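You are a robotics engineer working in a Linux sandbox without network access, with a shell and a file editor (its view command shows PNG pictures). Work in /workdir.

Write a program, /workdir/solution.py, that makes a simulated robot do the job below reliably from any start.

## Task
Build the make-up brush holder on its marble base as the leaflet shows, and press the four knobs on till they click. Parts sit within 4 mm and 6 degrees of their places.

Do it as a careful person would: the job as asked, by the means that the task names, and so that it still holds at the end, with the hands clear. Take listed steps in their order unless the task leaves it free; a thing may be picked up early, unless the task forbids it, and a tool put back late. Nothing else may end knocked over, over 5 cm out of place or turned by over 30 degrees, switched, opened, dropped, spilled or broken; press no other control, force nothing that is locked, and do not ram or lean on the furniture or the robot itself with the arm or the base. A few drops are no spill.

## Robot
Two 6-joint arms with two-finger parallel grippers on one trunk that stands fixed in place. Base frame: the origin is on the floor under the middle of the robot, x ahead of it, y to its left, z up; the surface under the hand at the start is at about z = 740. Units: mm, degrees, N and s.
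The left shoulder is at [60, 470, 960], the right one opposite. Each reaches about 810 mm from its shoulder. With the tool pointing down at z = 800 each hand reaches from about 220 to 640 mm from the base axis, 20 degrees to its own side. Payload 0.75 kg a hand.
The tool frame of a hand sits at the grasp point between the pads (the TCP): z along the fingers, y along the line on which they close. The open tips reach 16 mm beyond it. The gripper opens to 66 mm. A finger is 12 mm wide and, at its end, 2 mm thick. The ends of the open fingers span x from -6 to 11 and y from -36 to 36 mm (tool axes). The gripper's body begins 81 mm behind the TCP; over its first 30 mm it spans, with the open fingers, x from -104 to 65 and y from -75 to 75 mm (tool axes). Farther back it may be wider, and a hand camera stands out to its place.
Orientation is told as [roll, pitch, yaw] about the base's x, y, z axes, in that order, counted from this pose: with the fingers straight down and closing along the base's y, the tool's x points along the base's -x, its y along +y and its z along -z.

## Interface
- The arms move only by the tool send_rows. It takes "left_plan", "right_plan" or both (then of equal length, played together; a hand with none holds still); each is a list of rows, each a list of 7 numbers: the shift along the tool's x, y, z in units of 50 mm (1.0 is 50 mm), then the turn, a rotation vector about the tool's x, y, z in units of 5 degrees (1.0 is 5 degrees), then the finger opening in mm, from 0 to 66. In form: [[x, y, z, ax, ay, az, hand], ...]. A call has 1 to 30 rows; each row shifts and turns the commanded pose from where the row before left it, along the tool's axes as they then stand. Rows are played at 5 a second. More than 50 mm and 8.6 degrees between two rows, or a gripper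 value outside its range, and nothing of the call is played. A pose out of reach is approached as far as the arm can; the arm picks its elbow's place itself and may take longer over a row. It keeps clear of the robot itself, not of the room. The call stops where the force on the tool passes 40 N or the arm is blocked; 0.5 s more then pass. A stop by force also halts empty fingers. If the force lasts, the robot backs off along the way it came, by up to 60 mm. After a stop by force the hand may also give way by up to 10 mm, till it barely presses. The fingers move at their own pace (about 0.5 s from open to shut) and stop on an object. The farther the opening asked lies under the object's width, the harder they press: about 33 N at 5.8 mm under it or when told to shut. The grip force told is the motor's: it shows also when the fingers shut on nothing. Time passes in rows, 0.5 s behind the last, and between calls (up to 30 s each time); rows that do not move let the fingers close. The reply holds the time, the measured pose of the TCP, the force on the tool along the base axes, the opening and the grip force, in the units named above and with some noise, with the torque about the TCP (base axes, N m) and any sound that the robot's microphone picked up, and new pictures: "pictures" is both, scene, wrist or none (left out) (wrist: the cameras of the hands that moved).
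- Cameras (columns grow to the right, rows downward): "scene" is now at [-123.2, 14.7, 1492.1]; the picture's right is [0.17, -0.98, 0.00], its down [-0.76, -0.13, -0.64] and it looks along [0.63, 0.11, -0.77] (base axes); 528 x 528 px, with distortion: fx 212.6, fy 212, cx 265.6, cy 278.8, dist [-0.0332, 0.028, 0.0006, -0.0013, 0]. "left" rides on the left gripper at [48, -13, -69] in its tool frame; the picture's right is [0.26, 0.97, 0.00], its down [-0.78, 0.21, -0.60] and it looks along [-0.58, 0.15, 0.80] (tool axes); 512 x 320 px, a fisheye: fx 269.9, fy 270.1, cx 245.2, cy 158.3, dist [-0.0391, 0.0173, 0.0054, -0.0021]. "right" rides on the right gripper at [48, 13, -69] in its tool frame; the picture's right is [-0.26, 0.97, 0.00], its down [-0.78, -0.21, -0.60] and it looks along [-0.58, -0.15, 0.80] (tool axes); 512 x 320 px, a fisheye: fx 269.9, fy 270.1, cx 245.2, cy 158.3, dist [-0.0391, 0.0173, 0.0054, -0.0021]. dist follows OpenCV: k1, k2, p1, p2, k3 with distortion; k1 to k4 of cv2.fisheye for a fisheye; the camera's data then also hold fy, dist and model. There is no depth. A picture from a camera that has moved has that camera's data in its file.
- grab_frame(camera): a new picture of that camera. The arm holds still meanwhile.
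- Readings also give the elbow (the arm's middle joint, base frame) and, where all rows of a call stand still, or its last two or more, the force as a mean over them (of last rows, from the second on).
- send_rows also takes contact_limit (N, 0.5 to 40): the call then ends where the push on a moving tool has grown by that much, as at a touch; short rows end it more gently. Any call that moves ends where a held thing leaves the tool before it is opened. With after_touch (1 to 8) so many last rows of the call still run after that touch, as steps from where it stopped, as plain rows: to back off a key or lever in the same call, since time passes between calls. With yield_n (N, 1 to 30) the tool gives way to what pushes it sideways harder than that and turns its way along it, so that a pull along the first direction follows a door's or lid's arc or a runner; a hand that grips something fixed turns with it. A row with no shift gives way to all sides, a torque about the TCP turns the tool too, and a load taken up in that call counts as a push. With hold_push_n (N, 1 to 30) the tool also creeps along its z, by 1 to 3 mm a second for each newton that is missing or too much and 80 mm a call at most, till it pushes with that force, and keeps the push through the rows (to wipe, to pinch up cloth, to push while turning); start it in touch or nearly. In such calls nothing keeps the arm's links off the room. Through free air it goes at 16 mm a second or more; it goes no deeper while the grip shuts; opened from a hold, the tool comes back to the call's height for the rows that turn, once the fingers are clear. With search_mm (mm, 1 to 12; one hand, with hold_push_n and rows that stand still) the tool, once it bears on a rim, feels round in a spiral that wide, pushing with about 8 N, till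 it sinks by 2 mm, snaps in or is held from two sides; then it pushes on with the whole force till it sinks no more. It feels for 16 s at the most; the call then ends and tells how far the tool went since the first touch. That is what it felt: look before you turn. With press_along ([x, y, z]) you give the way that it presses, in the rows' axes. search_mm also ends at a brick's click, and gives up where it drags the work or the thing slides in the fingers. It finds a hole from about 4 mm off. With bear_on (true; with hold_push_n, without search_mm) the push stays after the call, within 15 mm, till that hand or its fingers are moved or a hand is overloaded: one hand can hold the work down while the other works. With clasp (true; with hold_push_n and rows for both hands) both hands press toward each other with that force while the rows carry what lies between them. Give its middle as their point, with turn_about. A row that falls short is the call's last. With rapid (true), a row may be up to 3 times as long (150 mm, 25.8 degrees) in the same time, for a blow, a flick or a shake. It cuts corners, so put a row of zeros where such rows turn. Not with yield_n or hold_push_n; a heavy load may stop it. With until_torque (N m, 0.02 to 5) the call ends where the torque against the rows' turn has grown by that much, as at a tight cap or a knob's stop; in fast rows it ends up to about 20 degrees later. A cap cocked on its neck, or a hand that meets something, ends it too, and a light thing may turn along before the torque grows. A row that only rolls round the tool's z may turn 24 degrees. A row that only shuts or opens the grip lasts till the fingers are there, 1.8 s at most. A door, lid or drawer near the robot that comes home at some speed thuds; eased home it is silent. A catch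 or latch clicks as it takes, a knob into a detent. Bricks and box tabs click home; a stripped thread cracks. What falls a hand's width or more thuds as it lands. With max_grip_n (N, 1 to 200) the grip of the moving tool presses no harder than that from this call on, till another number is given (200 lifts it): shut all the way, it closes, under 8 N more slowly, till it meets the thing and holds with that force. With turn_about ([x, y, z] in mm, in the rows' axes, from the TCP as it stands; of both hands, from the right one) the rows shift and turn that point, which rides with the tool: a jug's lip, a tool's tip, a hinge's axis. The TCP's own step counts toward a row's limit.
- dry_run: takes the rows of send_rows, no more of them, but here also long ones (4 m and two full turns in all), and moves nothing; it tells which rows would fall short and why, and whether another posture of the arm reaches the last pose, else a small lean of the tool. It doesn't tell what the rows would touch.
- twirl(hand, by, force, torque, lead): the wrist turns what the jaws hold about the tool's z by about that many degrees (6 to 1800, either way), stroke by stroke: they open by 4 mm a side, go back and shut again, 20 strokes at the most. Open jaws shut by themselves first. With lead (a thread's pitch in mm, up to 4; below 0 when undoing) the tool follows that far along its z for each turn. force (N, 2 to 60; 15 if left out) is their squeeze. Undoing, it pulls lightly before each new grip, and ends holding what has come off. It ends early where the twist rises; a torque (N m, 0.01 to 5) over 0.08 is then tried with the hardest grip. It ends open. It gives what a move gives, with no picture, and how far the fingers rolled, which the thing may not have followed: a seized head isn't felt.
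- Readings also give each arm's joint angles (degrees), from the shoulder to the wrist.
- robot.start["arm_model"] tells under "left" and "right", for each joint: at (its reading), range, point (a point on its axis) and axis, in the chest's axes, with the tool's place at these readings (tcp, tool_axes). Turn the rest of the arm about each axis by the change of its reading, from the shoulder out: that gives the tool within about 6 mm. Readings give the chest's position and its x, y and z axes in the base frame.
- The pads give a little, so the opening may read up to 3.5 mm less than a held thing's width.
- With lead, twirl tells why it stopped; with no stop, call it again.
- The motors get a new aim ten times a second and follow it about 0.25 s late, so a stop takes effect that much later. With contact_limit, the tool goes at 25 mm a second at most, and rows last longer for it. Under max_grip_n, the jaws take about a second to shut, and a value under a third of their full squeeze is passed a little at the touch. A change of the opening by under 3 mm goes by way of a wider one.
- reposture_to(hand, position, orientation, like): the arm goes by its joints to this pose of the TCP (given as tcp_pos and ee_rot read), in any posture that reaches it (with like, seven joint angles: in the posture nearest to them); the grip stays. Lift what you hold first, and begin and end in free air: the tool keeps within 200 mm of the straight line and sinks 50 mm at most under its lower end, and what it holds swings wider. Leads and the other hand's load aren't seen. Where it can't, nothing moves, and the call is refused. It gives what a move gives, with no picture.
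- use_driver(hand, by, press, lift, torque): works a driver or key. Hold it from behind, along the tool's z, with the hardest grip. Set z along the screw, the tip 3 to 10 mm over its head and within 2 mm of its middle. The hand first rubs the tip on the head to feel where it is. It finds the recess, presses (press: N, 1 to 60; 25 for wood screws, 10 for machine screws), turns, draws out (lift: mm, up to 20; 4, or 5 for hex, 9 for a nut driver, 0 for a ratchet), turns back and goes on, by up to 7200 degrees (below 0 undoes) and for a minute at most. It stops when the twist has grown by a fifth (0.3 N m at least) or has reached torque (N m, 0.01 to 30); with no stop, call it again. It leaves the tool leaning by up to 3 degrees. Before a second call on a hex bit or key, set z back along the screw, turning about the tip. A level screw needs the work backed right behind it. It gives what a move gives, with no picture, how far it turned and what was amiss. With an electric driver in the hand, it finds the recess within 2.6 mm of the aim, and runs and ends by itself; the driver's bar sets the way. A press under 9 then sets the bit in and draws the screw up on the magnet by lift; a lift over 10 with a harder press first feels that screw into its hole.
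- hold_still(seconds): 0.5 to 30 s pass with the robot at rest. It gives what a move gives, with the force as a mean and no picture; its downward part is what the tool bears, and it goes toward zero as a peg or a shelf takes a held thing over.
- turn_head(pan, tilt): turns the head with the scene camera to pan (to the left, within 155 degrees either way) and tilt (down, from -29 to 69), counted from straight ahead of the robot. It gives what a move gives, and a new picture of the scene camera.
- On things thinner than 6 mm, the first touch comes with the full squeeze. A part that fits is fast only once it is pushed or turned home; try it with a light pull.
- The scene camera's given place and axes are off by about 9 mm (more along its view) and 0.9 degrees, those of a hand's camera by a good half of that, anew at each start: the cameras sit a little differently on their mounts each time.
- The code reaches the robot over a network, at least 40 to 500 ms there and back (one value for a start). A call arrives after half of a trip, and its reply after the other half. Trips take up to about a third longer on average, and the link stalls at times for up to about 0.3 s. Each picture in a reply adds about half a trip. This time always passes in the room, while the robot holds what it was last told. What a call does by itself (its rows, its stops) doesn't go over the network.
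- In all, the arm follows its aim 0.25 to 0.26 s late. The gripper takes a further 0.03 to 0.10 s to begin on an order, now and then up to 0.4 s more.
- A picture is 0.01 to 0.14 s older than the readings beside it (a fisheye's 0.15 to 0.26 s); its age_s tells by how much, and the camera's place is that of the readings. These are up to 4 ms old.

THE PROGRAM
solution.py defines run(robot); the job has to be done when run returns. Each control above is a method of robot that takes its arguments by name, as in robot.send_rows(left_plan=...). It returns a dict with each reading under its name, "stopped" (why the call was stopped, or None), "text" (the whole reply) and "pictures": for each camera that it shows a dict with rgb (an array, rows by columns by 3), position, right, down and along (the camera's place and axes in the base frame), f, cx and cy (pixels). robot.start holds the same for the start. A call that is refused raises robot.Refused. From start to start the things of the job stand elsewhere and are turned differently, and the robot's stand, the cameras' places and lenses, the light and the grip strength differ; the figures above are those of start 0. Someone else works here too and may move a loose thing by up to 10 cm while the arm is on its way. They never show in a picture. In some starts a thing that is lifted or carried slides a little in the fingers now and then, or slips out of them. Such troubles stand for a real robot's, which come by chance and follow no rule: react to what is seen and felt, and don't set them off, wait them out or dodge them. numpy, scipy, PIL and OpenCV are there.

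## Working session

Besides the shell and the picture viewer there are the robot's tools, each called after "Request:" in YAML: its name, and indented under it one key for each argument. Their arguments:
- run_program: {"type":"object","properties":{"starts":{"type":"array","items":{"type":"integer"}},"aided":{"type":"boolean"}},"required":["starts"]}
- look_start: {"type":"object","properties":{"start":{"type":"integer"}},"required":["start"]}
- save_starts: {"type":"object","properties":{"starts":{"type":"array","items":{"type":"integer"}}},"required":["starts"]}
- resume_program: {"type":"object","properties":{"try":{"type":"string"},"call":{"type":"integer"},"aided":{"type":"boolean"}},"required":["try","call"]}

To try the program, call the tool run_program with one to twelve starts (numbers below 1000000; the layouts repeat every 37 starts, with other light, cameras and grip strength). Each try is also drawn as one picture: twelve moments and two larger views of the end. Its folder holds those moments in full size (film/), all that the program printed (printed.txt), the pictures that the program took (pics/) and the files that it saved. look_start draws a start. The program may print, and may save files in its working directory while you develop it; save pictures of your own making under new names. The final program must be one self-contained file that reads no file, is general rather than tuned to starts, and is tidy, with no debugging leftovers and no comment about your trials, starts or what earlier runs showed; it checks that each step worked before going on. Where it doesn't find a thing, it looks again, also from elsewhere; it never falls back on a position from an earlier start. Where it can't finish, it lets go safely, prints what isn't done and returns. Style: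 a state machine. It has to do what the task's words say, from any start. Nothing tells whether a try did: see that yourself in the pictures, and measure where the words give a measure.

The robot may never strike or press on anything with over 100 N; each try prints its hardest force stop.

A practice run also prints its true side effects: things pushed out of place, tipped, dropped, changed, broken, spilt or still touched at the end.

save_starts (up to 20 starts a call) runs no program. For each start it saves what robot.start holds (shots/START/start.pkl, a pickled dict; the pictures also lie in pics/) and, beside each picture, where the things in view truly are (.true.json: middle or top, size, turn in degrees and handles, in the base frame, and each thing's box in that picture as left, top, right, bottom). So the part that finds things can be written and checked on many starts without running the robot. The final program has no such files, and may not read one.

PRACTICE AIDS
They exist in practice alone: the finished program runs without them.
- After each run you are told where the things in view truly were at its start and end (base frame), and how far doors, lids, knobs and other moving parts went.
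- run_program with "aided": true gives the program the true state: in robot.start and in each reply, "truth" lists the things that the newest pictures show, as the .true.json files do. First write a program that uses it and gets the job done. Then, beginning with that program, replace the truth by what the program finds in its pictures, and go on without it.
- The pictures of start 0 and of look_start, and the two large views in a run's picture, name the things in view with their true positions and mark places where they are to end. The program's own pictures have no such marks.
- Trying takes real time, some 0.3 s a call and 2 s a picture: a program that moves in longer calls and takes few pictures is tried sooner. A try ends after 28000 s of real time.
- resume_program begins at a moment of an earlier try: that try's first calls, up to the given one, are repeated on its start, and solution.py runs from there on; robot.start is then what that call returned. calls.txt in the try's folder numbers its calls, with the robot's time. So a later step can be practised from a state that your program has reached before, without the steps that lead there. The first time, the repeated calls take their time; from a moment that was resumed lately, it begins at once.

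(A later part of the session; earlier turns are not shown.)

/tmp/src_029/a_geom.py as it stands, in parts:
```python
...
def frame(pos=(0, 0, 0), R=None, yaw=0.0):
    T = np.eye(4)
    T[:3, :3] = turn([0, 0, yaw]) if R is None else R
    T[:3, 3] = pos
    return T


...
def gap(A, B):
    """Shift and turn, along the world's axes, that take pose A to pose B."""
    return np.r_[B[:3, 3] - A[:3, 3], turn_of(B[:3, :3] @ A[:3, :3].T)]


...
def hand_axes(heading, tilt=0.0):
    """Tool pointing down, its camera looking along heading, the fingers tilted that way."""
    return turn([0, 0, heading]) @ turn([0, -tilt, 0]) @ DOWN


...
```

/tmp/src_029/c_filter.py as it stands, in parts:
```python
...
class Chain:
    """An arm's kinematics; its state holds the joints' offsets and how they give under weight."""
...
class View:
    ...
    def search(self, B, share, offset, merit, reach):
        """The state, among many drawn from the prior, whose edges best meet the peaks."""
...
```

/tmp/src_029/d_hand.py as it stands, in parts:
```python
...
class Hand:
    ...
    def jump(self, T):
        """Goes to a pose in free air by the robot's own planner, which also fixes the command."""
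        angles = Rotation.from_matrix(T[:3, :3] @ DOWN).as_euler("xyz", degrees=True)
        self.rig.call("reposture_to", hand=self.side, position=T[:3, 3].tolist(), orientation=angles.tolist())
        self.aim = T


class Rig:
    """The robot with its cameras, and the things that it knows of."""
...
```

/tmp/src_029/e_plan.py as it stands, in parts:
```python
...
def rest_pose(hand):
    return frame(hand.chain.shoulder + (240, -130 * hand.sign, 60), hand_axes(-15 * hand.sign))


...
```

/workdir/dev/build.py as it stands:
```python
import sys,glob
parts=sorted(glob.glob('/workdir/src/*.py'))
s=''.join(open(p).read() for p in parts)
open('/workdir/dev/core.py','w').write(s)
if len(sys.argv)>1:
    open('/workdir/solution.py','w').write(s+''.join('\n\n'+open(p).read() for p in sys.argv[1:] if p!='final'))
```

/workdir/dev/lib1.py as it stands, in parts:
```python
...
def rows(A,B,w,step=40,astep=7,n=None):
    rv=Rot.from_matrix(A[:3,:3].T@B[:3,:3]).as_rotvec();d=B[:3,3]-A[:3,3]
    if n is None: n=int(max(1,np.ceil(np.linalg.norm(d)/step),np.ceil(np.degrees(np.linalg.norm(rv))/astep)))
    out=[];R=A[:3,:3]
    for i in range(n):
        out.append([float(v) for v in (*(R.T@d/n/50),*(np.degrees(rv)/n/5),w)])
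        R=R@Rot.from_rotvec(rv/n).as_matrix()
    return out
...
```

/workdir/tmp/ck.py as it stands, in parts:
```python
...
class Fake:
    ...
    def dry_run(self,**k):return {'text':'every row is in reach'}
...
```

```bash
cd /workdir && cat > tmp/x_probe.py <<'E'
def run(robot):
    import re
    rig=Rig(robot)
    for h in rig.hands:h.jump(rest_pose(h))
    h=rig.right;start=h.aim
    for tilt,heading in ((53,45),(53,90),(32,20),(75,20)):
        for y in (-200,-60,50,150):
            out=[]
            for x in (60,110,150,190,230,270):
                R=hand_axes(heading,tilt);zs=np.arange(1090,840,-10.)
                Ts=[frame(np.array((x,y,z))+Chain.HAND*R[:,2],R) for z in zs];rows=[];last=start
                for T in Ts:
                    v=gap(last,T).reshape(2,3)@last[:3,:3];rows.append([*(v[0]/50).tolist(),*(v[1]/5).tolist(),30.]);last=T
                t=robot.dry_run(right_plan=rows)['text']
                m=re.search(r'row (\d+): ([^;]*);',t)
                out.append('%d:%s%s'%(x,zs[int(m[1])-1] if m else 'ok',('B' if 'body' in m[2] else 'j') if m else ''))
            print(tilt,heading,y,*out)
    print(t[:500])
E
python dev/build.py tmp/x_probe.py; sed -n '/== seat pink pane 0/,$p' runs/029_start154/log.txt | awk '/== seat pink pane 0/{n++} n==3' | cut -c1-200 | head -50
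```

```text
[357 567s] == seat pink pane 0
[360 571s] hover [  1.5  -0.2 105.8  -0.1  -0.2  -0. ]
[361 572s] hover [ 1.2  1.  89.3  0.2 -2.9  0.2]
       v95 marbl  r:0.76/21 l:0.46/11; pink  l:0.54/11 r:0.54/11; post  r:0.39/8 l!0.00/2 r:0.41/8 l!0.00/3; post  r:0.55/13 l:0.57/6;
[362 573s] look [ 1.1  1.1 89.3  0.  -2.9  0.2] [0.4 0.3 0.5] [ 0.2 -0.3 -0.2 -0.  -0.3  0.1] [-0.1 -0.2  0.1  0.   0.2 -0.1]
[367 578s] hover [ 0.8 -0.8 88.6 -0.2 -2.9 -0.3]
[368 580s] press [ 1.  -0.6 81.2 -0.2 -3.   0.1]
[369 583s] press [ 0.5 -1.  75.3  0.1 -0.2 -0.5]
[370 584s] press [-0.5 -0.6 59.   0.1  0.1  0.3]
       v97 marbl  r:0.78/21 l:0.49/11; pink  l:0.52/8 r:0.50/8 l:0.52/8 r:0.48/8 l:0.52/8 r:0.48/8; post  r:0.47/7 l!0.00/0 r:0.47/7 l!0.00/0; post  r:0.55/13 l:0.50/11;
[371 585s] look [-1.4 -0.1 57.2  0.3  0.3  0.1] [0.5 0.3 0.5] [ 0.2 -0.3 -0.2 -0.1 -0.4  0.1] [ 0.  -0.3  0.1 -0.7  0.2 -0.2]
[372 587s] press [-1.  -0.7 41.   0.2  0.2 -0. ]
[373 589s] press [-0.7 -0.5 24.1  0.2  0.2 -0. ]
[374 590s] press [-1.1 -0.3  7.3  0.2  0.2  0.3]
[375 592s] press [-0.3 -1.3  0.   0.   0.1  0.2]
       v99 marbl  r:0.79/20 l:0.51/11; pink #6 l!0.00/3 r!0.00/1 l!0.00/3 r!0.00/1 l!0.00/3 r!0.00/1; post  r:0.35/6 l!0.00/0 r!0.34/7 l!0.00/0; post  r:0.61/13 l:0.58/17;
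[376 592s] look [-14.1  -1.4  -4.3   0.1  10.7   0.2] [1.6 0.4 1.1] [ 0.1 -0.3 -0.3 -0.1 -1.1  0.1] [ 0.  -0.3  0.3  0.1 -0.8 -0.3]
[376 592s] == seat pink pane 1
[377 599s] press [-13.8  -3.9  88.    0.3  10.6   0.3]
[382 604s] hover [ 1.7 -2.6 89.4 -0.2 -3.2 -0.1]
[383 606s] press [ 0.3 -1.1 82.3 -0.1 -3.1 -0.2]
[384 609s] press [-0.5 -1.2 75.9 -0.1 -0.2 -0.5]
[385 611s] press [ 2.2 -2.9 70.2 -0.4 -1.1 -0.3]
       v101 marbl  r:0.78/21 l:0.73/6; pink #5 l!0.26/11 r!0.13/9 l!0.29/11 r:0.60/10 l!0.29/11 r:0.60/10; post hid r!0.15/4 l!0.00/1 r!0.24/5 l!0.00/1; post  r:0.55/13 l:0.43/3;
[386 612s] look [ 16.8  -3.5  78.4  -0.7 -13.6  -0.4] [0.4 0.3 0.6] [ 0.1 -0.3 -0.3 -0.1 -1.1  0.1] [ 0.1 -0.3  0.3  0.1 -0.3 -0.3]
[387 615s] press [-0.4 -4.4 48.8 -0.2 -0.5 -0.8]
[388 617s] press [-2.2 -5.6 35.7 -0.4 -0.4 -0.6]
       v103 marbl #4 r:0.49/21 l!0.41/13 r:0.65/21 l!0.31/12 r:0.65/21 l!0.31/12; pink #9 l!0.20/7 r!0.14/7 l!0.24/7 r!0.10/5 l!0.38/7 r!0.14/5; post hid r!0.26/3 l!0.00/0 r!0.36/3 l!0.00/0; post  r:0
[389 618s] look [ 36.2  -5.9  63.7  -0.6 -43.6  -0.5] [0.8 0.5 1. ] [ 0.1 -0.3 -0.3 -0.1 -1.   0.1] [ 0.1 -0.2  0.3 -2.2  0.3 -0.4]
[389 618s] == seat pink pane 2
[390 621s] press [ 37.2  -5.1  89.8  -0.6 -43.7  -0.8]
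[395 628s] hover [-2.6 -1.3 81.8 -7.7 -5.3 -0.7]
[396 630s] press [-3.8 -1.  77.7 -7.7 -4.8 -0.6]
[397 630s] press [-4.5 -0.7 74.  -7.7 -4.3 -0.4]
[399 635s] press [-8.7  1.7 62.9 -4.7 -3.5 -0.1]
[400 636s] press [-9.7  2.1 60.9 -4.6 -3.3  0.1]
       v105 marbl  r:0.63/21 l:0.69/5; pink  l:0.65/6 r:0.46/7; post  r:0.45/8 l!0.00/0 r:0.46/8 l!0.00/0; post #2 r!0.21/13 l!0.00/2 r:0.55/14 l:0.66/3;
[401 637s] look [-6.   2.1 61.4 -4.7 -4.7 -0.1] [0.6 0.4 0.5] [ 0.1 -0.4 -0.3 -1.8 -0.5  0.1] [ 0.2 -0.3  0.2 -5.9  1.9 -0.5]
       v107 marbl  r:0.75/20 l:0.61/5; pink  l:0.68/6 r:0.50/7; post  r:0.48/8 l!0.00/0 r:0.48/8 l!0.00/0; post  r:0.56/14 l:0.73/3;
[402 638s] look [-4.6  2.2 61.6 -4.6 -5.7 -0.1] [0.6 0.4 0.5] [ 0.  -0.4 -0.3 -1.5 -0.7  0.1] [ 0.2 -0.5  0.5 -5.7  2.  -0.5]
[402 638s] == change_view
[404 640s] == carry
       v109 marbl  r:0.75/20 l:0.65/5; pink  l:0.70/6 r:0.58/7; post  r:0.43/10 l!0.00/0 r:0.43/10 l!0.00/0; post  r:0.62/17 l:0.73/3;
[405 641s] look [-3.1  2.3 62.2 -4.6 -6.8 -0.2] [0.6 0.4 0.4] [ 0.1 -0.4 -0.2 -0.8 -0.7  0. ] [ 0.3 -0.7  0.6 -5.5  2.1 -0.6]
[405 641s] == seat pink pane 3
[406 643s] press [-5.3  2.6 68.9 -4.3 -6.6 -0. ]
[411 647s] hover [-8.   3.2 70.  -3.2 -6.5 -0.1]
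[412 648s] press [-9.3  3.2 70.4 -2.8 -6.3 -0. ]
[413 650s] press [-9.8  4.3 68.9 -2.1 -6.4 -0. ]
[414 651s] press [-12.4   4.1  67.1  -1.7  -5.8  -0. ]
```

Request:
run_program:
  starts: [0]

```text
start 0: the program ran to its end; ended at 14 s after 98 calls; force stops 0; side effects: none; picture: runs/030_start0/film.png
truly, at the start (base frame, mm): marble base middle [515.0, 76.0, 748.0], turned -106.0 degrees; pink pane middle [472.0, 420.0, 795.0], turned -9.0 degrees; pink pane middle [466.0, 381.0, 795.0], turned -9.0 degrees; pink pane middle [459.0, 341.0, 795.0], turned -9.0 degrees; pink pane middle [453.0, 302.0, 795.0], turned -9.0 degrees; white divider middle [447.0, 262.0, 793.0], turned -9.0 degrees; teal divider middle [441.0, 223.0, 793.0], turned -9.0 degrees; grooved post middle [535.0, -81.0, 808.0], turned -90.0 degrees; grooved post middle [535.0, -137.0, 808.0], turned -90.0 degrees; grooved post middle [535.0, -193.0, 808.0], turned -90.0 degrees; grooved post middle [535.0, -249.0, 808.0], turned -90.0 degrees; top frame middle [435.0, -110.0, 764.0], turned -90.0 degrees; pearl knob middle [681.0, -201.0, 749.0], turned -51.0 degrees; pearl knob middle [498.0, -310.0, 749.0], turned 68.0 degrees; pearl knob middle [336.0, 92.0, 749.0], turned -127.0 degrees; pearl knob middle [353.0, -81.0, 749.0], turned -77.0 degrees
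truly, at the end (base frame, mm): marble base middle [515.0, 76.0, 748.0], turned -106.0 degrees; pink pane middle [472.0, 420.0, 795.0], turned -9.0 degrees; pink pane middle [466.0, 381.0, 795.0], turned -9.0 degrees; pink pane middle [459.0, 341.0, 795.0], turned -9.0 degrees; pink pane middle [453.0, 302.0, 795.0], turned -9.0 degrees; white divider middle [447.0, 262.0, 793.0], turned -9.0 degrees; teal divider middle [441.0, 223.0, 793.0], turned -9.0 degrees; grooved post middle [535.0, -81.0, 808.0], turned -90.0 degrees; grooved post middle [535.0, -137.0, 808.0], turned -90.0 degrees; grooved post middle [535.0, -193.0, 808.0], turned -90.0 degrees; grooved post middle [535.0, -249.0, 808.0], turned -90.0 degrees; top frame middle [435.0, -110.0, 764.0], turned -90.0 degrees; pearl knob middle [681.0, -201.0, 749.0], turned -51.0 degrees; pearl knob middle [498.0, -310.0, 749.0], turned 68.0 degrees; pearl knob middle [336.0, 92.0, 749.0], turned -127.0 degrees; pearl knob middle [353.0, -81.0, 749.0], turned -77.0 degrees
53 45 -200 60:970.0B 110:950.0B 150:950.0B 190:870.0B 230:ok 270:ok
53 45 -60 60:970.0B 110:950.0B 150:950.0B 190:850.0B 230:ok 270:ok
53 45 50 60:970.0B 110:950.0B 150:950.0B 190:870.0B 230:ok 270:ok
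53 45 150 60:1090.0j 110:1090.0j 150:1090.0j 190:1090.0j 230:1090.0j 270:1090.0j
53 90 -200 60:970.0B 110:970.0B 150:970.0B 190:970.0B 230:950.0B 270:ok
53 90 -60 60:970.0B 110:970.0B 150:970.0B 190:970.0B 230:950.0B 270:ok
53 90 50 60:970.0B 110:970.0B 150:970.0B 190:970.0B 230:950.0B 270:ok
53 90 150 60:1090.0j 110:1090.0j 150:1090.0j 190:1090.0j 230:1090.0j 270:1090.0j
32 20 -200 60:1020.0B 110:990.0B 150:970.0B 190:880.0B 230:ok 270:ok
32 20 -60 60:1020.0B 110:1000.0B 150:970.0B 190:880.0B 230:ok 270:ok
32 20 50 60:1020.0B 110:1000.0B 150:970.0B 190:870.0B 230:ok 270:850.0j
32 20 150 60:1090.0j 110:1090.0j 150:1090.0j 190:1090.0j 230:1090.0j 270:1090.0j
75 20 -200 60:920.0B 110:880.0B 150:870.0B 190:ok 230:ok 270:ok
75 20 -60 60:920.0B 110:880.0B 150:880.0B 190:850.0B 230:ok 270:ok
75 20 50 60:920.0B 110:880.0B 150:880.0B 190:860.0B 230:ok 270:ok
75 20 150 60:1090.0j 110:1090.0j 150:1090.0j 190:1090.0j 230:1090.0j 270:1090.0j
right hand would fall short: row 1, 2, 3, 4, 5, 6, 7, 8, 9, 10, 11, 12, 13, 14, 15, 16, 17, 18, 19, 20, 21, 22, 23, 24, 25 (row 1: the arm is stretched; short by 78.0 mm and 10.0 degrees; no clear posture reaches the last pose from here)
```

```bash
cd /workdir; wc -l src/*; cat src/h_job.py
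```

```text
   148 src/a_geom.py
   279 src/b_shapes.py
   380 src/c_filter.py
   121 src/ca_find.py
    80 src/cb_hunt.py
   215 src/d_hand.py
   201 src/e_plan.py
   195 src/f_parts.py
   357 src/g_fit.py
   540 src/h_job.py
  2516 total


# ---------------------------------------------------------------- where the base should stand

def strain(rig, places):
    """How hard the arms find it to reach all seats of a base at these places (x, y, yaw)."""
    terms = []
    for hand, askew_cost, limit, scale in ((rig.left, -0.8, 490, 25), (rig.right, 1.1, 610, 40)):
        x, y = (places[:, :2] - hand.chain.shoulder[:2]).T
        askew = abs(wrap(places[:, 2] - np.degrees(np.arctan2(y, x)), 90))
        terms.append(np.maximum(np.hypot(x, y) + askew_cost * askew - limit, 0) / scale)
    return np.hypot(*terms)


def inset_in(outline, points):
    """How far the points lie inside a convex outline that runs anticlockwise."""
    along = unit(np.roll(outline, -1, 0) - outline)
    inward = np.c_[-along[:, 1], along[:, 0]]
    return (points @ inward.T - (outline * inward).sum(1)).min(-1)


def off_path(points, start, ends):
    """The distances of points from the lines that lead from a start to each end."""
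    way = ends - start
    t = np.clip((points - start) @ way.T / (np.square(way).sum(1) + 1e-9), 0, 1)
    return np.linalg.norm(points[:, None] - start - t[..., None] * way, axis=-1)


def plan_slide(rig, base, goal):
    """The hand and the grasp, on a free socket's wall, with which the base can be slid to the goal."""
    things, options = rig.obstacles(base), []
    path = [base.pose(), *between(base.pose(), goal, 50, 15)]
    for hand, (cost, grasp) in itertools.product(rig.hands, BASE.grasps):
        spare = min(15, *(ease(hand, T @ grasp) for T in path))
        trailing = norm((path[0] @ grasp)[:2, 3] - goal[:2, 3]) - norm(path[0][:2, 3] - goal[:2, 3])
        if spare > 1:
            options.append((cost - spare + 0.15 * trailing, len(options), hand, grasp))
    for _, _, hand, grasp in sorted(options)[:20]:
        if min(room(backed(T @ grasp, back), 18, things) for T in path for back in (0, 40)) > 4:
            return hand, grasp
    return None


def base_goals(rig, base, table, knobs):
    """Poses to which the base can be slid, better than its own and best first, with the knobs in the way."""
    here = np.r_[base.place()[:2], yaw_of(base.pose())]
    yaws = here[2] + np.arange(-28, 29, 7)
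    places = np.array(list(itertools.product(range(250, 560, 10), range(-30, 230, 10), yaws)))
    spots = np.reshape([knob.place()[:2] for knob in knobs], (-1, 2))
    in_way = off_path(spots, here[:2], places[:, :2]) < 105
    cost = (strain(rig, places) ** 2 + np.linalg.norm(places[:, :2] - here[:2], axis=1) / 300
            + abs(places[:, 2] - here[2]) / 100 + 0.5 * in_way.sum(0))
    slight = (np.linalg.norm(places[:, :2] - here[:2], axis=1) < 25) & (abs(places[:, 2] - here[2]) < 12)
    cost[slight | (inset_in(table, places[:, :2]) < 72)] = np.inf
    fixtures = [thing for thing in rig.obstacles() if not isinstance(thing, Part)]
    rim = square(BASE_HALF, -12, np.linspace(-60, 45, 8))
    needed = min(10.0, clearance(apply(base.pose(), rim), fixtures) - 1)
    for k in np.argsort(cost)[:(cost < 0.8 * strain(rig, here[None])[0] ** 2 - 0.2).sum()]:
        goal = frame((*places[k, :2], base.place()[2]), yaw=places[k, 2])
        if all(clearance(apply(T, rim), fixtures, 12) >= needed for T in between(base.pose(), goal, 20, 7)[::-1]):
            yield goal, [knob for knob, near in zip(knobs, in_way[:, k]) if near]


# ---------------------------------------------------------------- the job

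ORDER = [WHITE, TEAL] + [POST] * 4 + [PANE] * 4 + [FRAME] + [KNOB] * 4
# Where the hands look from: x, y, heading and tilt.
SURVEY = [("left", 280, 330, 0, 0), ("left", 280, 110, 0, 0), ("right", 280, -330, 0, 0), ("right", 280, -110, 0, 0),
          ("right", 280, -70, 0, -12), ("right", 420, -130, 50, 0), ("right", 430, -240, 0, 0),
          ("right", 390, -430, 20, 0), ("right", 280, -280, -20, -15), ("left", 280, 110, -10, -15),
          ("left", 420, 130, -50, 0), ("left", 430, 240, 0, 0), ("left", 390, 430, -20, 0)]


class Build:
    """The job as a state machine: each state is a method that returns the next state."""

    MOST_ATTEMPTS, MOST_SETBACKS = 14, 7

    def __init__(self, robot):
        self.rig = rig = Rig(robot)
        self.base, self.leaflet = Part(rig, BASE), rig.add("leaflet", leaflet_shape())
        self.rack, self.board = rig.add("rack", RACK), rig.add("board", BOARD)
        self.parts = [Part(rig, kind) for kind in ORDER]
        for slot, plate in enumerate(self.of(TEAL) + self.of(WHITE) + self.of(PANE)):
            plate.put(self.rack, frame((0, 40 * slot, 13)), [1.2, 0.7, 0.3, 1.5, 0.1, 0.5])
        for y, post in zip((84, 28, -28, -84), self.of(POST)):
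            post.put(self.board, frame((0, y, 12)), [0.4, 0.4, 0.3, 0.3, 0.3, 1.0])
        self.of(FRAME)[0].put(self.board, frame((-100, 55, 21)), [1.0, 1.0, 0.3, 0.1, 0.1, 1.0])
        self.table, self.leaflet_score, self.misses = np.zeros((0, 2)), 0.5, []
        self.part = self.hand = self.fitter = self.trouble = self.last_seen = None
        self.shifts = self.setbacks = 0

    def run(self):
        state = self.wake
        while state:
            try:
                state = state()
            except (Trouble, self.rig.robot.Refused) as trouble:
                self.trouble, self.setbacks = trouble, self.setbacks + 1
                if state == self.finish:
                    state = self.report
                elif state == self.give_up:
                    state = self.finish
                else:
                    state = self.recover if self.setbacks <= self.MOST_SETBACKS else self.give_up

    # What is known

    def of(self, kind):
        return [part for part in self.parts if part.kind is kind]

    def built(self, kind):
        return [part for part in self.of(kind) if part.seat is not None]

    def loose(self, kind):
        return [part for part in self.of(kind) if part.seat is None and part.found()]

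    def due(self):
        """The sort of part that the leaflet asks for next."""
        return next((part.kind for part in self.parts if part.seat is None), None)

    def members(self, holder):
        return [part for part in self.parts if part.parent is holder and part.placed]

    def vacancy(self, kind, hand):
        """The next seat for a part (as poses in the base's frame), its mates and the points to watch."""
        posts = self.built(POST)
        if kind is WHITE:
            return [frame(-GROOVE_DEPTH * UP, yaw=yaw) for yaw in QUARTERS], [], [(-37, 0, 6), (37, 0, 6), (0, 0, 40)]
        if kind is TEAL:
            white, = self.built(WHITE)
            return [white.seat @ frame(yaw=yaw) for yaw in (90, 270)], [white], [(0, 0, z) for z in (6, 40, 80)]
        if kind is FRAME:
            return [frame(POST_TOP * UP, yaw=yaw) for yaw in QUARTERS], posts, square(PITCH, 18, (PITCH,))
        free = [place for place in square(PITCH, 0, (0 if kind is PANE else PITCH,))
                if all(norm(part.seat[:2, 3] - place[:2]) > 9 for part in self.built(kind))]
        place = max(free, key=lambda place: norm(apply(self.base.pose(), place) - hand.chain.shoulder))
        if kind is POST:
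            return [frame(place - SOCKET_DEPTH * UP, yaw=yaw) for yaw in QUARTERS], [], [(0, 0, 13), (0, 0, 32)]
        if kind is PANE:
            mates = [post for post in posts if norm(post.seat[:2, 3] - place[:2]) < 50]
            return [frame(place, yaw=bearing(place) + yaw) for yaw in (90, 270)], mates, [(-38, 0, 85), (38, 0, 85)]
        top = place + (POST_TOP + FRAME_HEIGHT + 1) * UP
        return [frame(top, yaw=yaw) for yaw in range(0, 360, 20)], self.built(FRAME), [(0, 0, 8), (0, 0, 25)]

    # Looking round

    def take_in(self, hand):
        """Notes all that the hand's camera shows of the table and of the things not yet found."""
        if not hand.calibrated:
            self.rig.calibrate(hand)
        view, = self.rig.look(hand)
        colours = Colours(view, self.rig.woods)
        for holder in (self.base, self.board, self.rack):
            edged = [body for body in (holder, *self.members(holder)) if len(body.shape.rows)]
            if edged and holder.placed:
                view.fit(edged, need=0.45, least=12)
            elif edged:
                locate(colours, holder, self.members(holder), BASE_HEIGHT * (holder is self.base))
        dots = self.leaflet.shape.dots + (0, 0, TABLE_Z, 0, 0)
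        for place in colours.spot(dots, lambda places: abs(places[:, 2]) < 50, self.leaflet_score)[:1]:
            self.leaflet.put(None, frame((*place[:2], TABLE_Z), yaw=place[2]), np.zeros(6))
            self.leaflet_score = colours.score(dots, place[None])[0]
        bare = np.r_[self.table, colours.table()].astype(np.float32)
        self.table = cv2.convexHull(bare)[:, 0].astype(float) if len(bare) else self.table
        self.note_knobs(colours)

    def note_knobs(self, colours):
        """Notes the loose knobs in a picture, passing over what other things and earlier misses account for."""
        taken, eye = [knob for knob in self.of(KNOB) if knob.parent is not None], colours.view.camera.place()
        holders = [holder for holder in (self.board, self.rack) if holder.placed]
        fitted = np.reshape([knob.centre() for knob in taken], (-1, 3))
        for xy in colours.knobs(KNOB.shape):
            place = np.array([*xy, TABLE_Z + 9 * (clearance(np.array([(*xy, TABLE_Z + 4)]), holders) < 0)])
            top = place[None] + 14 * UP
            others = [thing for thing in self.rig.obstacles() if thing not in self.of(KNOB) or thing in taken]
            if blocked(eye, top, others)[0] or (off_path(fitted, eye, top) < 18).any():
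                continue
            free = [knob for knob in self.of(KNOB) if knob not in taken]
            apart = [norm(knob.place() - place) if knob.placed else 32 for knob in free]
            if free and min(apart) <= 32 and sum(norm(miss - place) < 14 for miss in self.misses) < 2:
                taken.append(free[int(np.argmin(apart))])
                taken[-1].put(None, frame(place), [8, 8, 0.5, 0, 0, 0])
                taken[-1].studies = 0

    def missing(self):
        """What has to be found before the job can go on."""
        wanted = [self.base] + [part for part in self.parts if part.seat is None and part.kind is not KNOB]
        return [part for part in wanted if not part.found()] or (self.due() is KNOB and not self.loose(KNOB))

    def unclicked(self):
        """Whether a knob has been heard to leave its catch."""
        return self.rig.sounds.count("snap") - self.rig.sounds.count("pop") < len(self.built(KNOB))

    def nearest_hand(self, place):
        empty = [hand for hand in self.rig.hands if not hand.load]
        return min(empty, key=lambda hand: norm(hand.chain.shoulder - place))

    def refind(self, thing):
        """Looks down on the place of a thing that may have been moved. False if it is not found."""
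        place, yaw, members = thing.place(), yaw_of(thing.pose()), self.members(thing)
        hand = self.nearest_hand(place)
        give_way(self.rig.other(hand))
        go_look(hand, np.mean([body.place() for body in members or [thing]], 0) + 20 * UP, 300, 58)
        colours = Colours(self.rig.look(hand)[0], self.rig.woods)

        def near(places):
            return (np.linalg.norm(places[:, :2] - place[:2], axis=1) < 170) & (abs(wrap(places[:, 2] - yaw)) < 44)

        if thing in self.of(KNOB):
            thing.placed = False
            self.note_knobs(colours)
            return thing.placed
        found = locate(colours, thing, members, BASE_HEIGHT * (thing is self.base), near)
        if thing is self.base:
            self.note_knobs(colours)
        return found

    def shoot_round(self, centre, distance):
        """Views of a place from three sides."""
        hand, shots = self.nearest_hand(centre), []
        give_way(self.rig.other(hand))

        def merit(eye):
            return min([220] + [norm(eye - shot.view.camera.place()) for shot in shots]) / 60

        for stand in self.rig.stands:
            go_look(hand, centre, distance, 55, merit=merit)
            shots.append(self.rig.shoot(hand, stand))
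        return shots

    # The states

    def wake(self):
        for hand in self.rig.hands:
            hand.jump(rest_pose(hand))
        return self.survey

    def survey(self):
        """Looks over the table, from further places while something is missing, and from new ones after a setback."""
        aside = 30 * np.sin(2.4 * self.setbacks)
        for number, (side, x, y, heading, tilt) in enumerate(SURVEY):
            if not self.missing() and (self.part or number > 3 and len(self.loose(KNOB)) == 4):
                break
            hand = getattr(self.rig, side)
            hand.opening = 66.0
            give_way(self.rig.other(hand))
            travel(hand, frame((x, y + aside, TABLE_Z + 280), hand_axes(heading + aside / 3, tilt)))
            self.take_in(hand)
        if self.missing():
            self.misses = []
            raise Trouble("a part was not found")
        return self.place_base if self.shifts < 7 else self.fetch

    def place_base(self):
        """Slides the base to where both arms reach all of it, unless it stands well enough, and clears its place."""
        rig, base = self.rig, self.base
        goal, plan = base.pose(), None
        knobs = [knob for knob in self.loose(KNOB) if norm((knob.place() - base.place())[:2]) < 118]
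        if strain(rig, np.array([[*base.place()[:2], yaw_of(goal)]]))[0] > 0.9:
            for better, in_way in itertools.islice(base_goals(rig, base, self.table, self.loose(KNOB)), 25):
                plan = plan_slide(rig, base, better)
                if plan:
                    goal, knobs = better, in_way
                    break
        if not plan and (not knobs or self.built(WHITE)):
            return self.fetch
        self.shifts += 1
        if knobs:
            self.restage(knobs[0], goal)
        else:
            self.slide_base(*plan, goal)
        return self.survey

    def slide_base(self, hand, grasp, goal):
        base = self.part = self.base
        self.hand = hand
        make_way(hand, *(T @ grasp for T in between(base.pose(), goal, 50, 15)))
        reach_for(hand, base, grasp, 18.0, 15)
        close_on(hand, base)
        base.join(hand.tool)
        hand.glide(goal @ inverse(base.local), step=7, free=False)
        self.leave_base()
        base.placed = self.refind(base)

    def leave_base(self):
        T = self.base.pose()
        self.base.put(None, frame((*T[:2, 3], TABLE_Z + BASE_HEIGHT), yaw=yaw_of(T)), [5, 5, 0.4, 0.15, 0.15, 6])
        let_go(self.hand)

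    def free_spots(self, part, goal):
        """Spots of bare table in easy reach that lie off the base's way to the goal, best first."""
        rig, spots = self.rig, TABLE_CELLS[::2, ::2].reshape(-1, 3)
        size = norm(np.subtract(*part.shape.span())) / 2
        spots = spots[(inset_in(self.table, spots[:, :2]) > size + 18)
                      & (off_path(spots[:, :2], self.base.place()[:2], goal[None, :2, 3])[:, 0] > size + 133)]
        reach = np.min([np.linalg.norm((spots - hand.chain.shoulder)[:, :2], axis=1) for hand in rig.hands], 0)
        cost = np.maximum(abs(reach - 470) - 80, 0) + 0.25 * np.linalg.norm(spots - part.place(), axis=1)
        wanted = max(42, size + 12)
        free = [spot for spot in spots[np.argsort(cost)] if clearance(spot[None], rig.obstacles(part), 100) > wanted]
        return distinct(np.reshape(free, (-1, 3)), 45.0, 25)

    def handy(self, part, T):
        """Whether the part could be taken to its seat from this pose."""
        before = part.parent, part.local
        part.parent, part.local = None, T
        grasp = self.best_plan(part)[3]
        part.parent, part.local = before
        return grasp is not None

    def restage(self, part, goal):
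        """Moves a part to a free spot of the table, where it is out of the way and easier to take."""
        options = {hand: list(grips(hand, part)) for hand in self.rig.hands}
        self.part, self.hand, self.fitter, self.last_seen = part, None, None, part.centre()
        for spot in self.free_spots(part, goal):
            for poses in stages(part, spot):
                plans = [(*plan_move(hand, part, poses, options[hand]), hand) for hand in options]
                _, grasp, index, hand = max(plans, key=lambda plan: plan[0])
                if grasp is not None and (part.kind is not self.due() or self.handy(part, poses[index])):
                    self.hand = hand
                    pick(hand, part, grasp)
                    return set_down(hand, poses[index])
        raise Trouble(f"the {part.name} or its seat is out of reach")

    def best_plan(self, part):
        """The score, hand and grasp that suit the part and its seat best, and what is known of that seat."""
        plans = []
        for hand in self.rig.hands:
            seats, mates, sights = self.vacancy(part.kind, hand)
            score, grasp, index = plan_move(hand, part, [self.base.pose() @ seat for seat in seats])
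            plans.append((score, part, hand, grasp, seats[index or 0], mates, sights))
        return max(plans, key=lambda plan: plan[0])

    def fetch(self):
        """Picks up a part of the sort that is due: one that is astray first, and of the knobs the hardest to reach."""
        kind, self.fitter = self.due(), None
        if self.unclicked():
            return self.press_again
        if kind is None:
            return self.finish
        parts = sorted(self.loose(kind), key=lambda part: (part.parent is not None, -lean_of(part.pose()) // 20))
        plans = map(self.best_plan, parts)
        if kind is KNOB:
            plan = min(plans, key=lambda plan: plan[0])
        else:
            plan = next((plan for plan in plans if plan[3] is not None), None)
        if plan is None or plan[3] is None:
            self.setbacks += 1
            self.restage(plan[1] if plan else parts[0], self.base.pose())
            return self.fetch if self.setbacks <= self.MOST_SETBACKS else self.give_up
        _, self.part, self.hand, grasp, *target = plan
        self.last_seen = self.part.centre()
        pick(self.hand, self.part, grasp)
        self.fitter = Fitter(self.hand, self.base, *target)
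        self.fitter.watch()
        return self.carry

    def carry(self):
        f = self.fitter
        if not f.engaged():
            travel(f.hand, f.tool(raised(f.kind.entry + 12)))
        f.look(slide=2.0)
        return self.seat

    def seat(self):
        """Makes one attempt to seat the part and looks at what came of it; now and then from a new side."""
        f = self.fitter
        if f.attempts >= (4 if f.kind is KNOB else self.MOST_ATTEMPTS):
            self.trouble, self.setbacks = f"the {f.kind.name} would not go in", self.setbacks + 1
            if f.kind is not KNOB or self.setbacks > self.MOST_SETBACKS:
                return self.give_up
            self.put_back()
            return self.study
        f.attempts += 1
        home = ROUTINES[f.kind](f, f.attempts - 1)
        f.look(slide=0.8)
        if home if f.kind is KNOB else f.seated() and (home or f.kind is not WHITE):
            return self.release
        return self.seat if f.attempts % 3 else self.change_view

    def change_view(self):
        f = self.fitter
        f.watch(shun=f.watcher.camera.place())
        return self.carry

    def release(self):
        f = self.fitter
        resting = f.seat @ lean_white(f) if f.kind is WHITE else f.seat
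        f.part.seat = f.seat
        f.part.put(self.base, resting, SEAT_DOUBTS.get(f.kind, LEAN_DOUBTS)[0 if f.kind is WHITE else -1])
        let_go(f.hand)
        return self.check

    def check(self):
        """Sees that the part has stayed in its seat."""
        f = self.fitter
        f.hand.grip(66.0, 2)
        views = self.rig.look(f.watcher, f.hand)
        confirm_base(views, self.base)
        if confirm_seated(views, f.part) is False:
            raise Gone(f.part)
        if f.kind is TEAL and confirm_seated(views, f.mates[0]) is False:
            self.part, self.last_seen = f.mates[0], f.mates[0].centre()
            raise Gone(self.part)
        self.setbacks, self.fitter = 0, None
        return self.survey

    def recover(self):
        """After a setback: keeps what is still held, and has the things concerned found again."""
        hand, part, trouble = self.hand, self.part, self.trouble
        load = hand.load if hand else None
        if load is self.base:
            self.leave_base()
        elif load and hand.holds(load.kind):
            return self.carry_on
        elif load:
            self.last_seen = part.centre()
            part.go_back()
            if part.kind is KNOB:
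                part.put(None, frame((*self.last_seen[:2], TABLE_Z)), np.zeros(6))
            let_go(hand)
        for hand in self.rig.hands:
            if room(hand.pose(), hand.width, self.rig.obstacles()) < 15:
                let_go(hand)
        self.fitter = None
        if isinstance(trouble, Gone) and trouble.thing is self.base or part is self.base:
            self.base.placed = self.refind(self.base)
        elif part is None:
            pass
        elif part.kind is KNOB:
            return self.study if isinstance(trouble, Unclear) else self.seek_knob(dropped=bool(load))
        elif load or part.parent not in (self.board, self.rack) or self.setbacks > 1 or not self.refind(part.parent):
            return self.search
        return self.survey

    def carry_on(self):
        """Goes on with the part that is still in the fingers."""
        if self.fitter is None:
            self.put_back()
            return self.survey
        if isinstance(self.trouble, Gone) and self.trouble.thing is self.base:
            self.refind(self.base)
        return self.change_view

    def seek_knob(self, dropped):
        """Looks for a knob anew, unless it is on its pin. A place that has failed twice is passed over for a while."""
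        knob = self.part
        if knob.seat is not None and self.unclicked() and isinstance(self.trouble, Gone):
            knob.seat = None
            knob.put(None, frame((*knob.place()[:2], TABLE_Z)), np.zeros(6))
        if knob.seat is not None:
            return self.survey
        self.misses += [] if dropped else [knob.place()]
        return self.study if self.refind(knob) and dropped else self.survey

    def study(self):
        """Looks at a knob from three sides to tell whether it stands, or how it lies."""
        knob, place = self.part, self.part.place()
        shots = self.shoot_round(knob.centre(), 120)
        guesses = [guess(knob, KNOB_DOUBT, frame(knob.centre()))] + knob_guesses(knob)
        found = confirm([shot.view for shot in shots], knob, guesses, enough=1.0, bias=0.0)
        knob.placed, knob.studies = bool(found) and any(shot.shows(knob) for shot in shots), knob.studies + 1
        self.misses += [] if knob.placed else [place]
        return self.survey

    def press_again(self):
        """Takes hold of the seated knobs in turn and presses them, till the one that left its catch has clicked."""
        for knob in self.built(KNOB):
            plans = [(*plan_move(hand, knob, [knob.pose()]), hand) for hand in self.rig.hands]
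            _, grasp, _, hand = max(plans, key=lambda plan: plan[0])
            if self.unclicked() and grasp is not None:
                self.part, self.hand, knob.studies = knob, hand, 2
                reach_for(hand, knob, grasp, KNOB.opening, 28)
                hand.grip(0, 3)
                for force in (3, 8, 15):
                    if self.unclicked():
                        hand.glide(shifted(hand.pose(), -4 * UP), push=-force * UP, free=False)
                hand.opening = KNOB.opening
                let_go(hand)
        if self.unclicked():
            raise Trouble("a knob would not click")
        return self.survey

    def search(self):
        """Finds a part that has gone missing, and any of its neighbours that it has upset."""
        lost, centre = self.part, np.array([*self.last_seen[:2], TABLE_Z + 40])
        shots = self.shoot_round(centre, 240 if self.setbacks % 2 else 320)
        views = [shot.view for shot in shots]
        near = [part for part in self.parts if part.seat is None and part.kind is not KNOB and part is not lost
                and part.placed and norm(part.centre() - centre) < 190]
        for part in near:
            part.placed = confirm(views, part, [guess(part, doubt) for doubt in LEAN_DOUBTS], need=0.36) is not False
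        if lost.placed:
            found = confirm(views, lost, [guess(lost, doubt) for doubt in LEAN_DOUBTS], need=0.48)
            lost.placed = bool(found) and False not in [shot.shows(lost) for shot in shots]
        seat, lost.seat = lost.seat, lost.seat if lost.placed else None
        for part in sorted([lost] + near, key=lambda part: part.kind is not FRAME):
            if not part.placed:
                part.placed = Hunt(shots, part, self.rig.obstacles()).find(centre, 200) or part is not lost
        if not lost.placed:
            raise Trouble(f"the {lost.name} was not found")
        if seat is not None and at_seat(lost.kind, inverse(self.base.pose() @ seat) @ lost.pose()):
            lost.seat = seat
            lost.put(self.base, seat, LEAN_DOUBTS[-1])
        return self.survey

    def put_back(self):
        holder, local = self.part.origin
        f, self.fitter = self.fitter, None
        if f and f.engaged():
            f.lift(f.kind.entry + 12)
        set_down(self.hand, local if holder is None else holder.pose() @ local)
        if holder is not None:
            self.part.go_back()

    def give_up(self):
        """Puts a part that is still held back where it came from."""
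        if self.hand and self.hand.load is self.base:
            self.leave_base()
        elif self.hand and self.hand.load:
            self.put_back()
        return self.finish

    def finish(self):
        for hand in self.rig.hands:
            if hand.load:
                let_go(hand)
        for hand in self.rig.hands:
            hand.opening = 66.0
            travel(hand, rest_pose(hand))
        return self.report

    def report(self):
        left = [part.name for part in self.parts if part.seat is None]
        left += ["a knob's click"] * self.unclicked()
        print(f"Not done ({self.trouble}): " + ", ".join(left) if left else "The holder is built.")


def run(robot):
    Build(robot).run()
```

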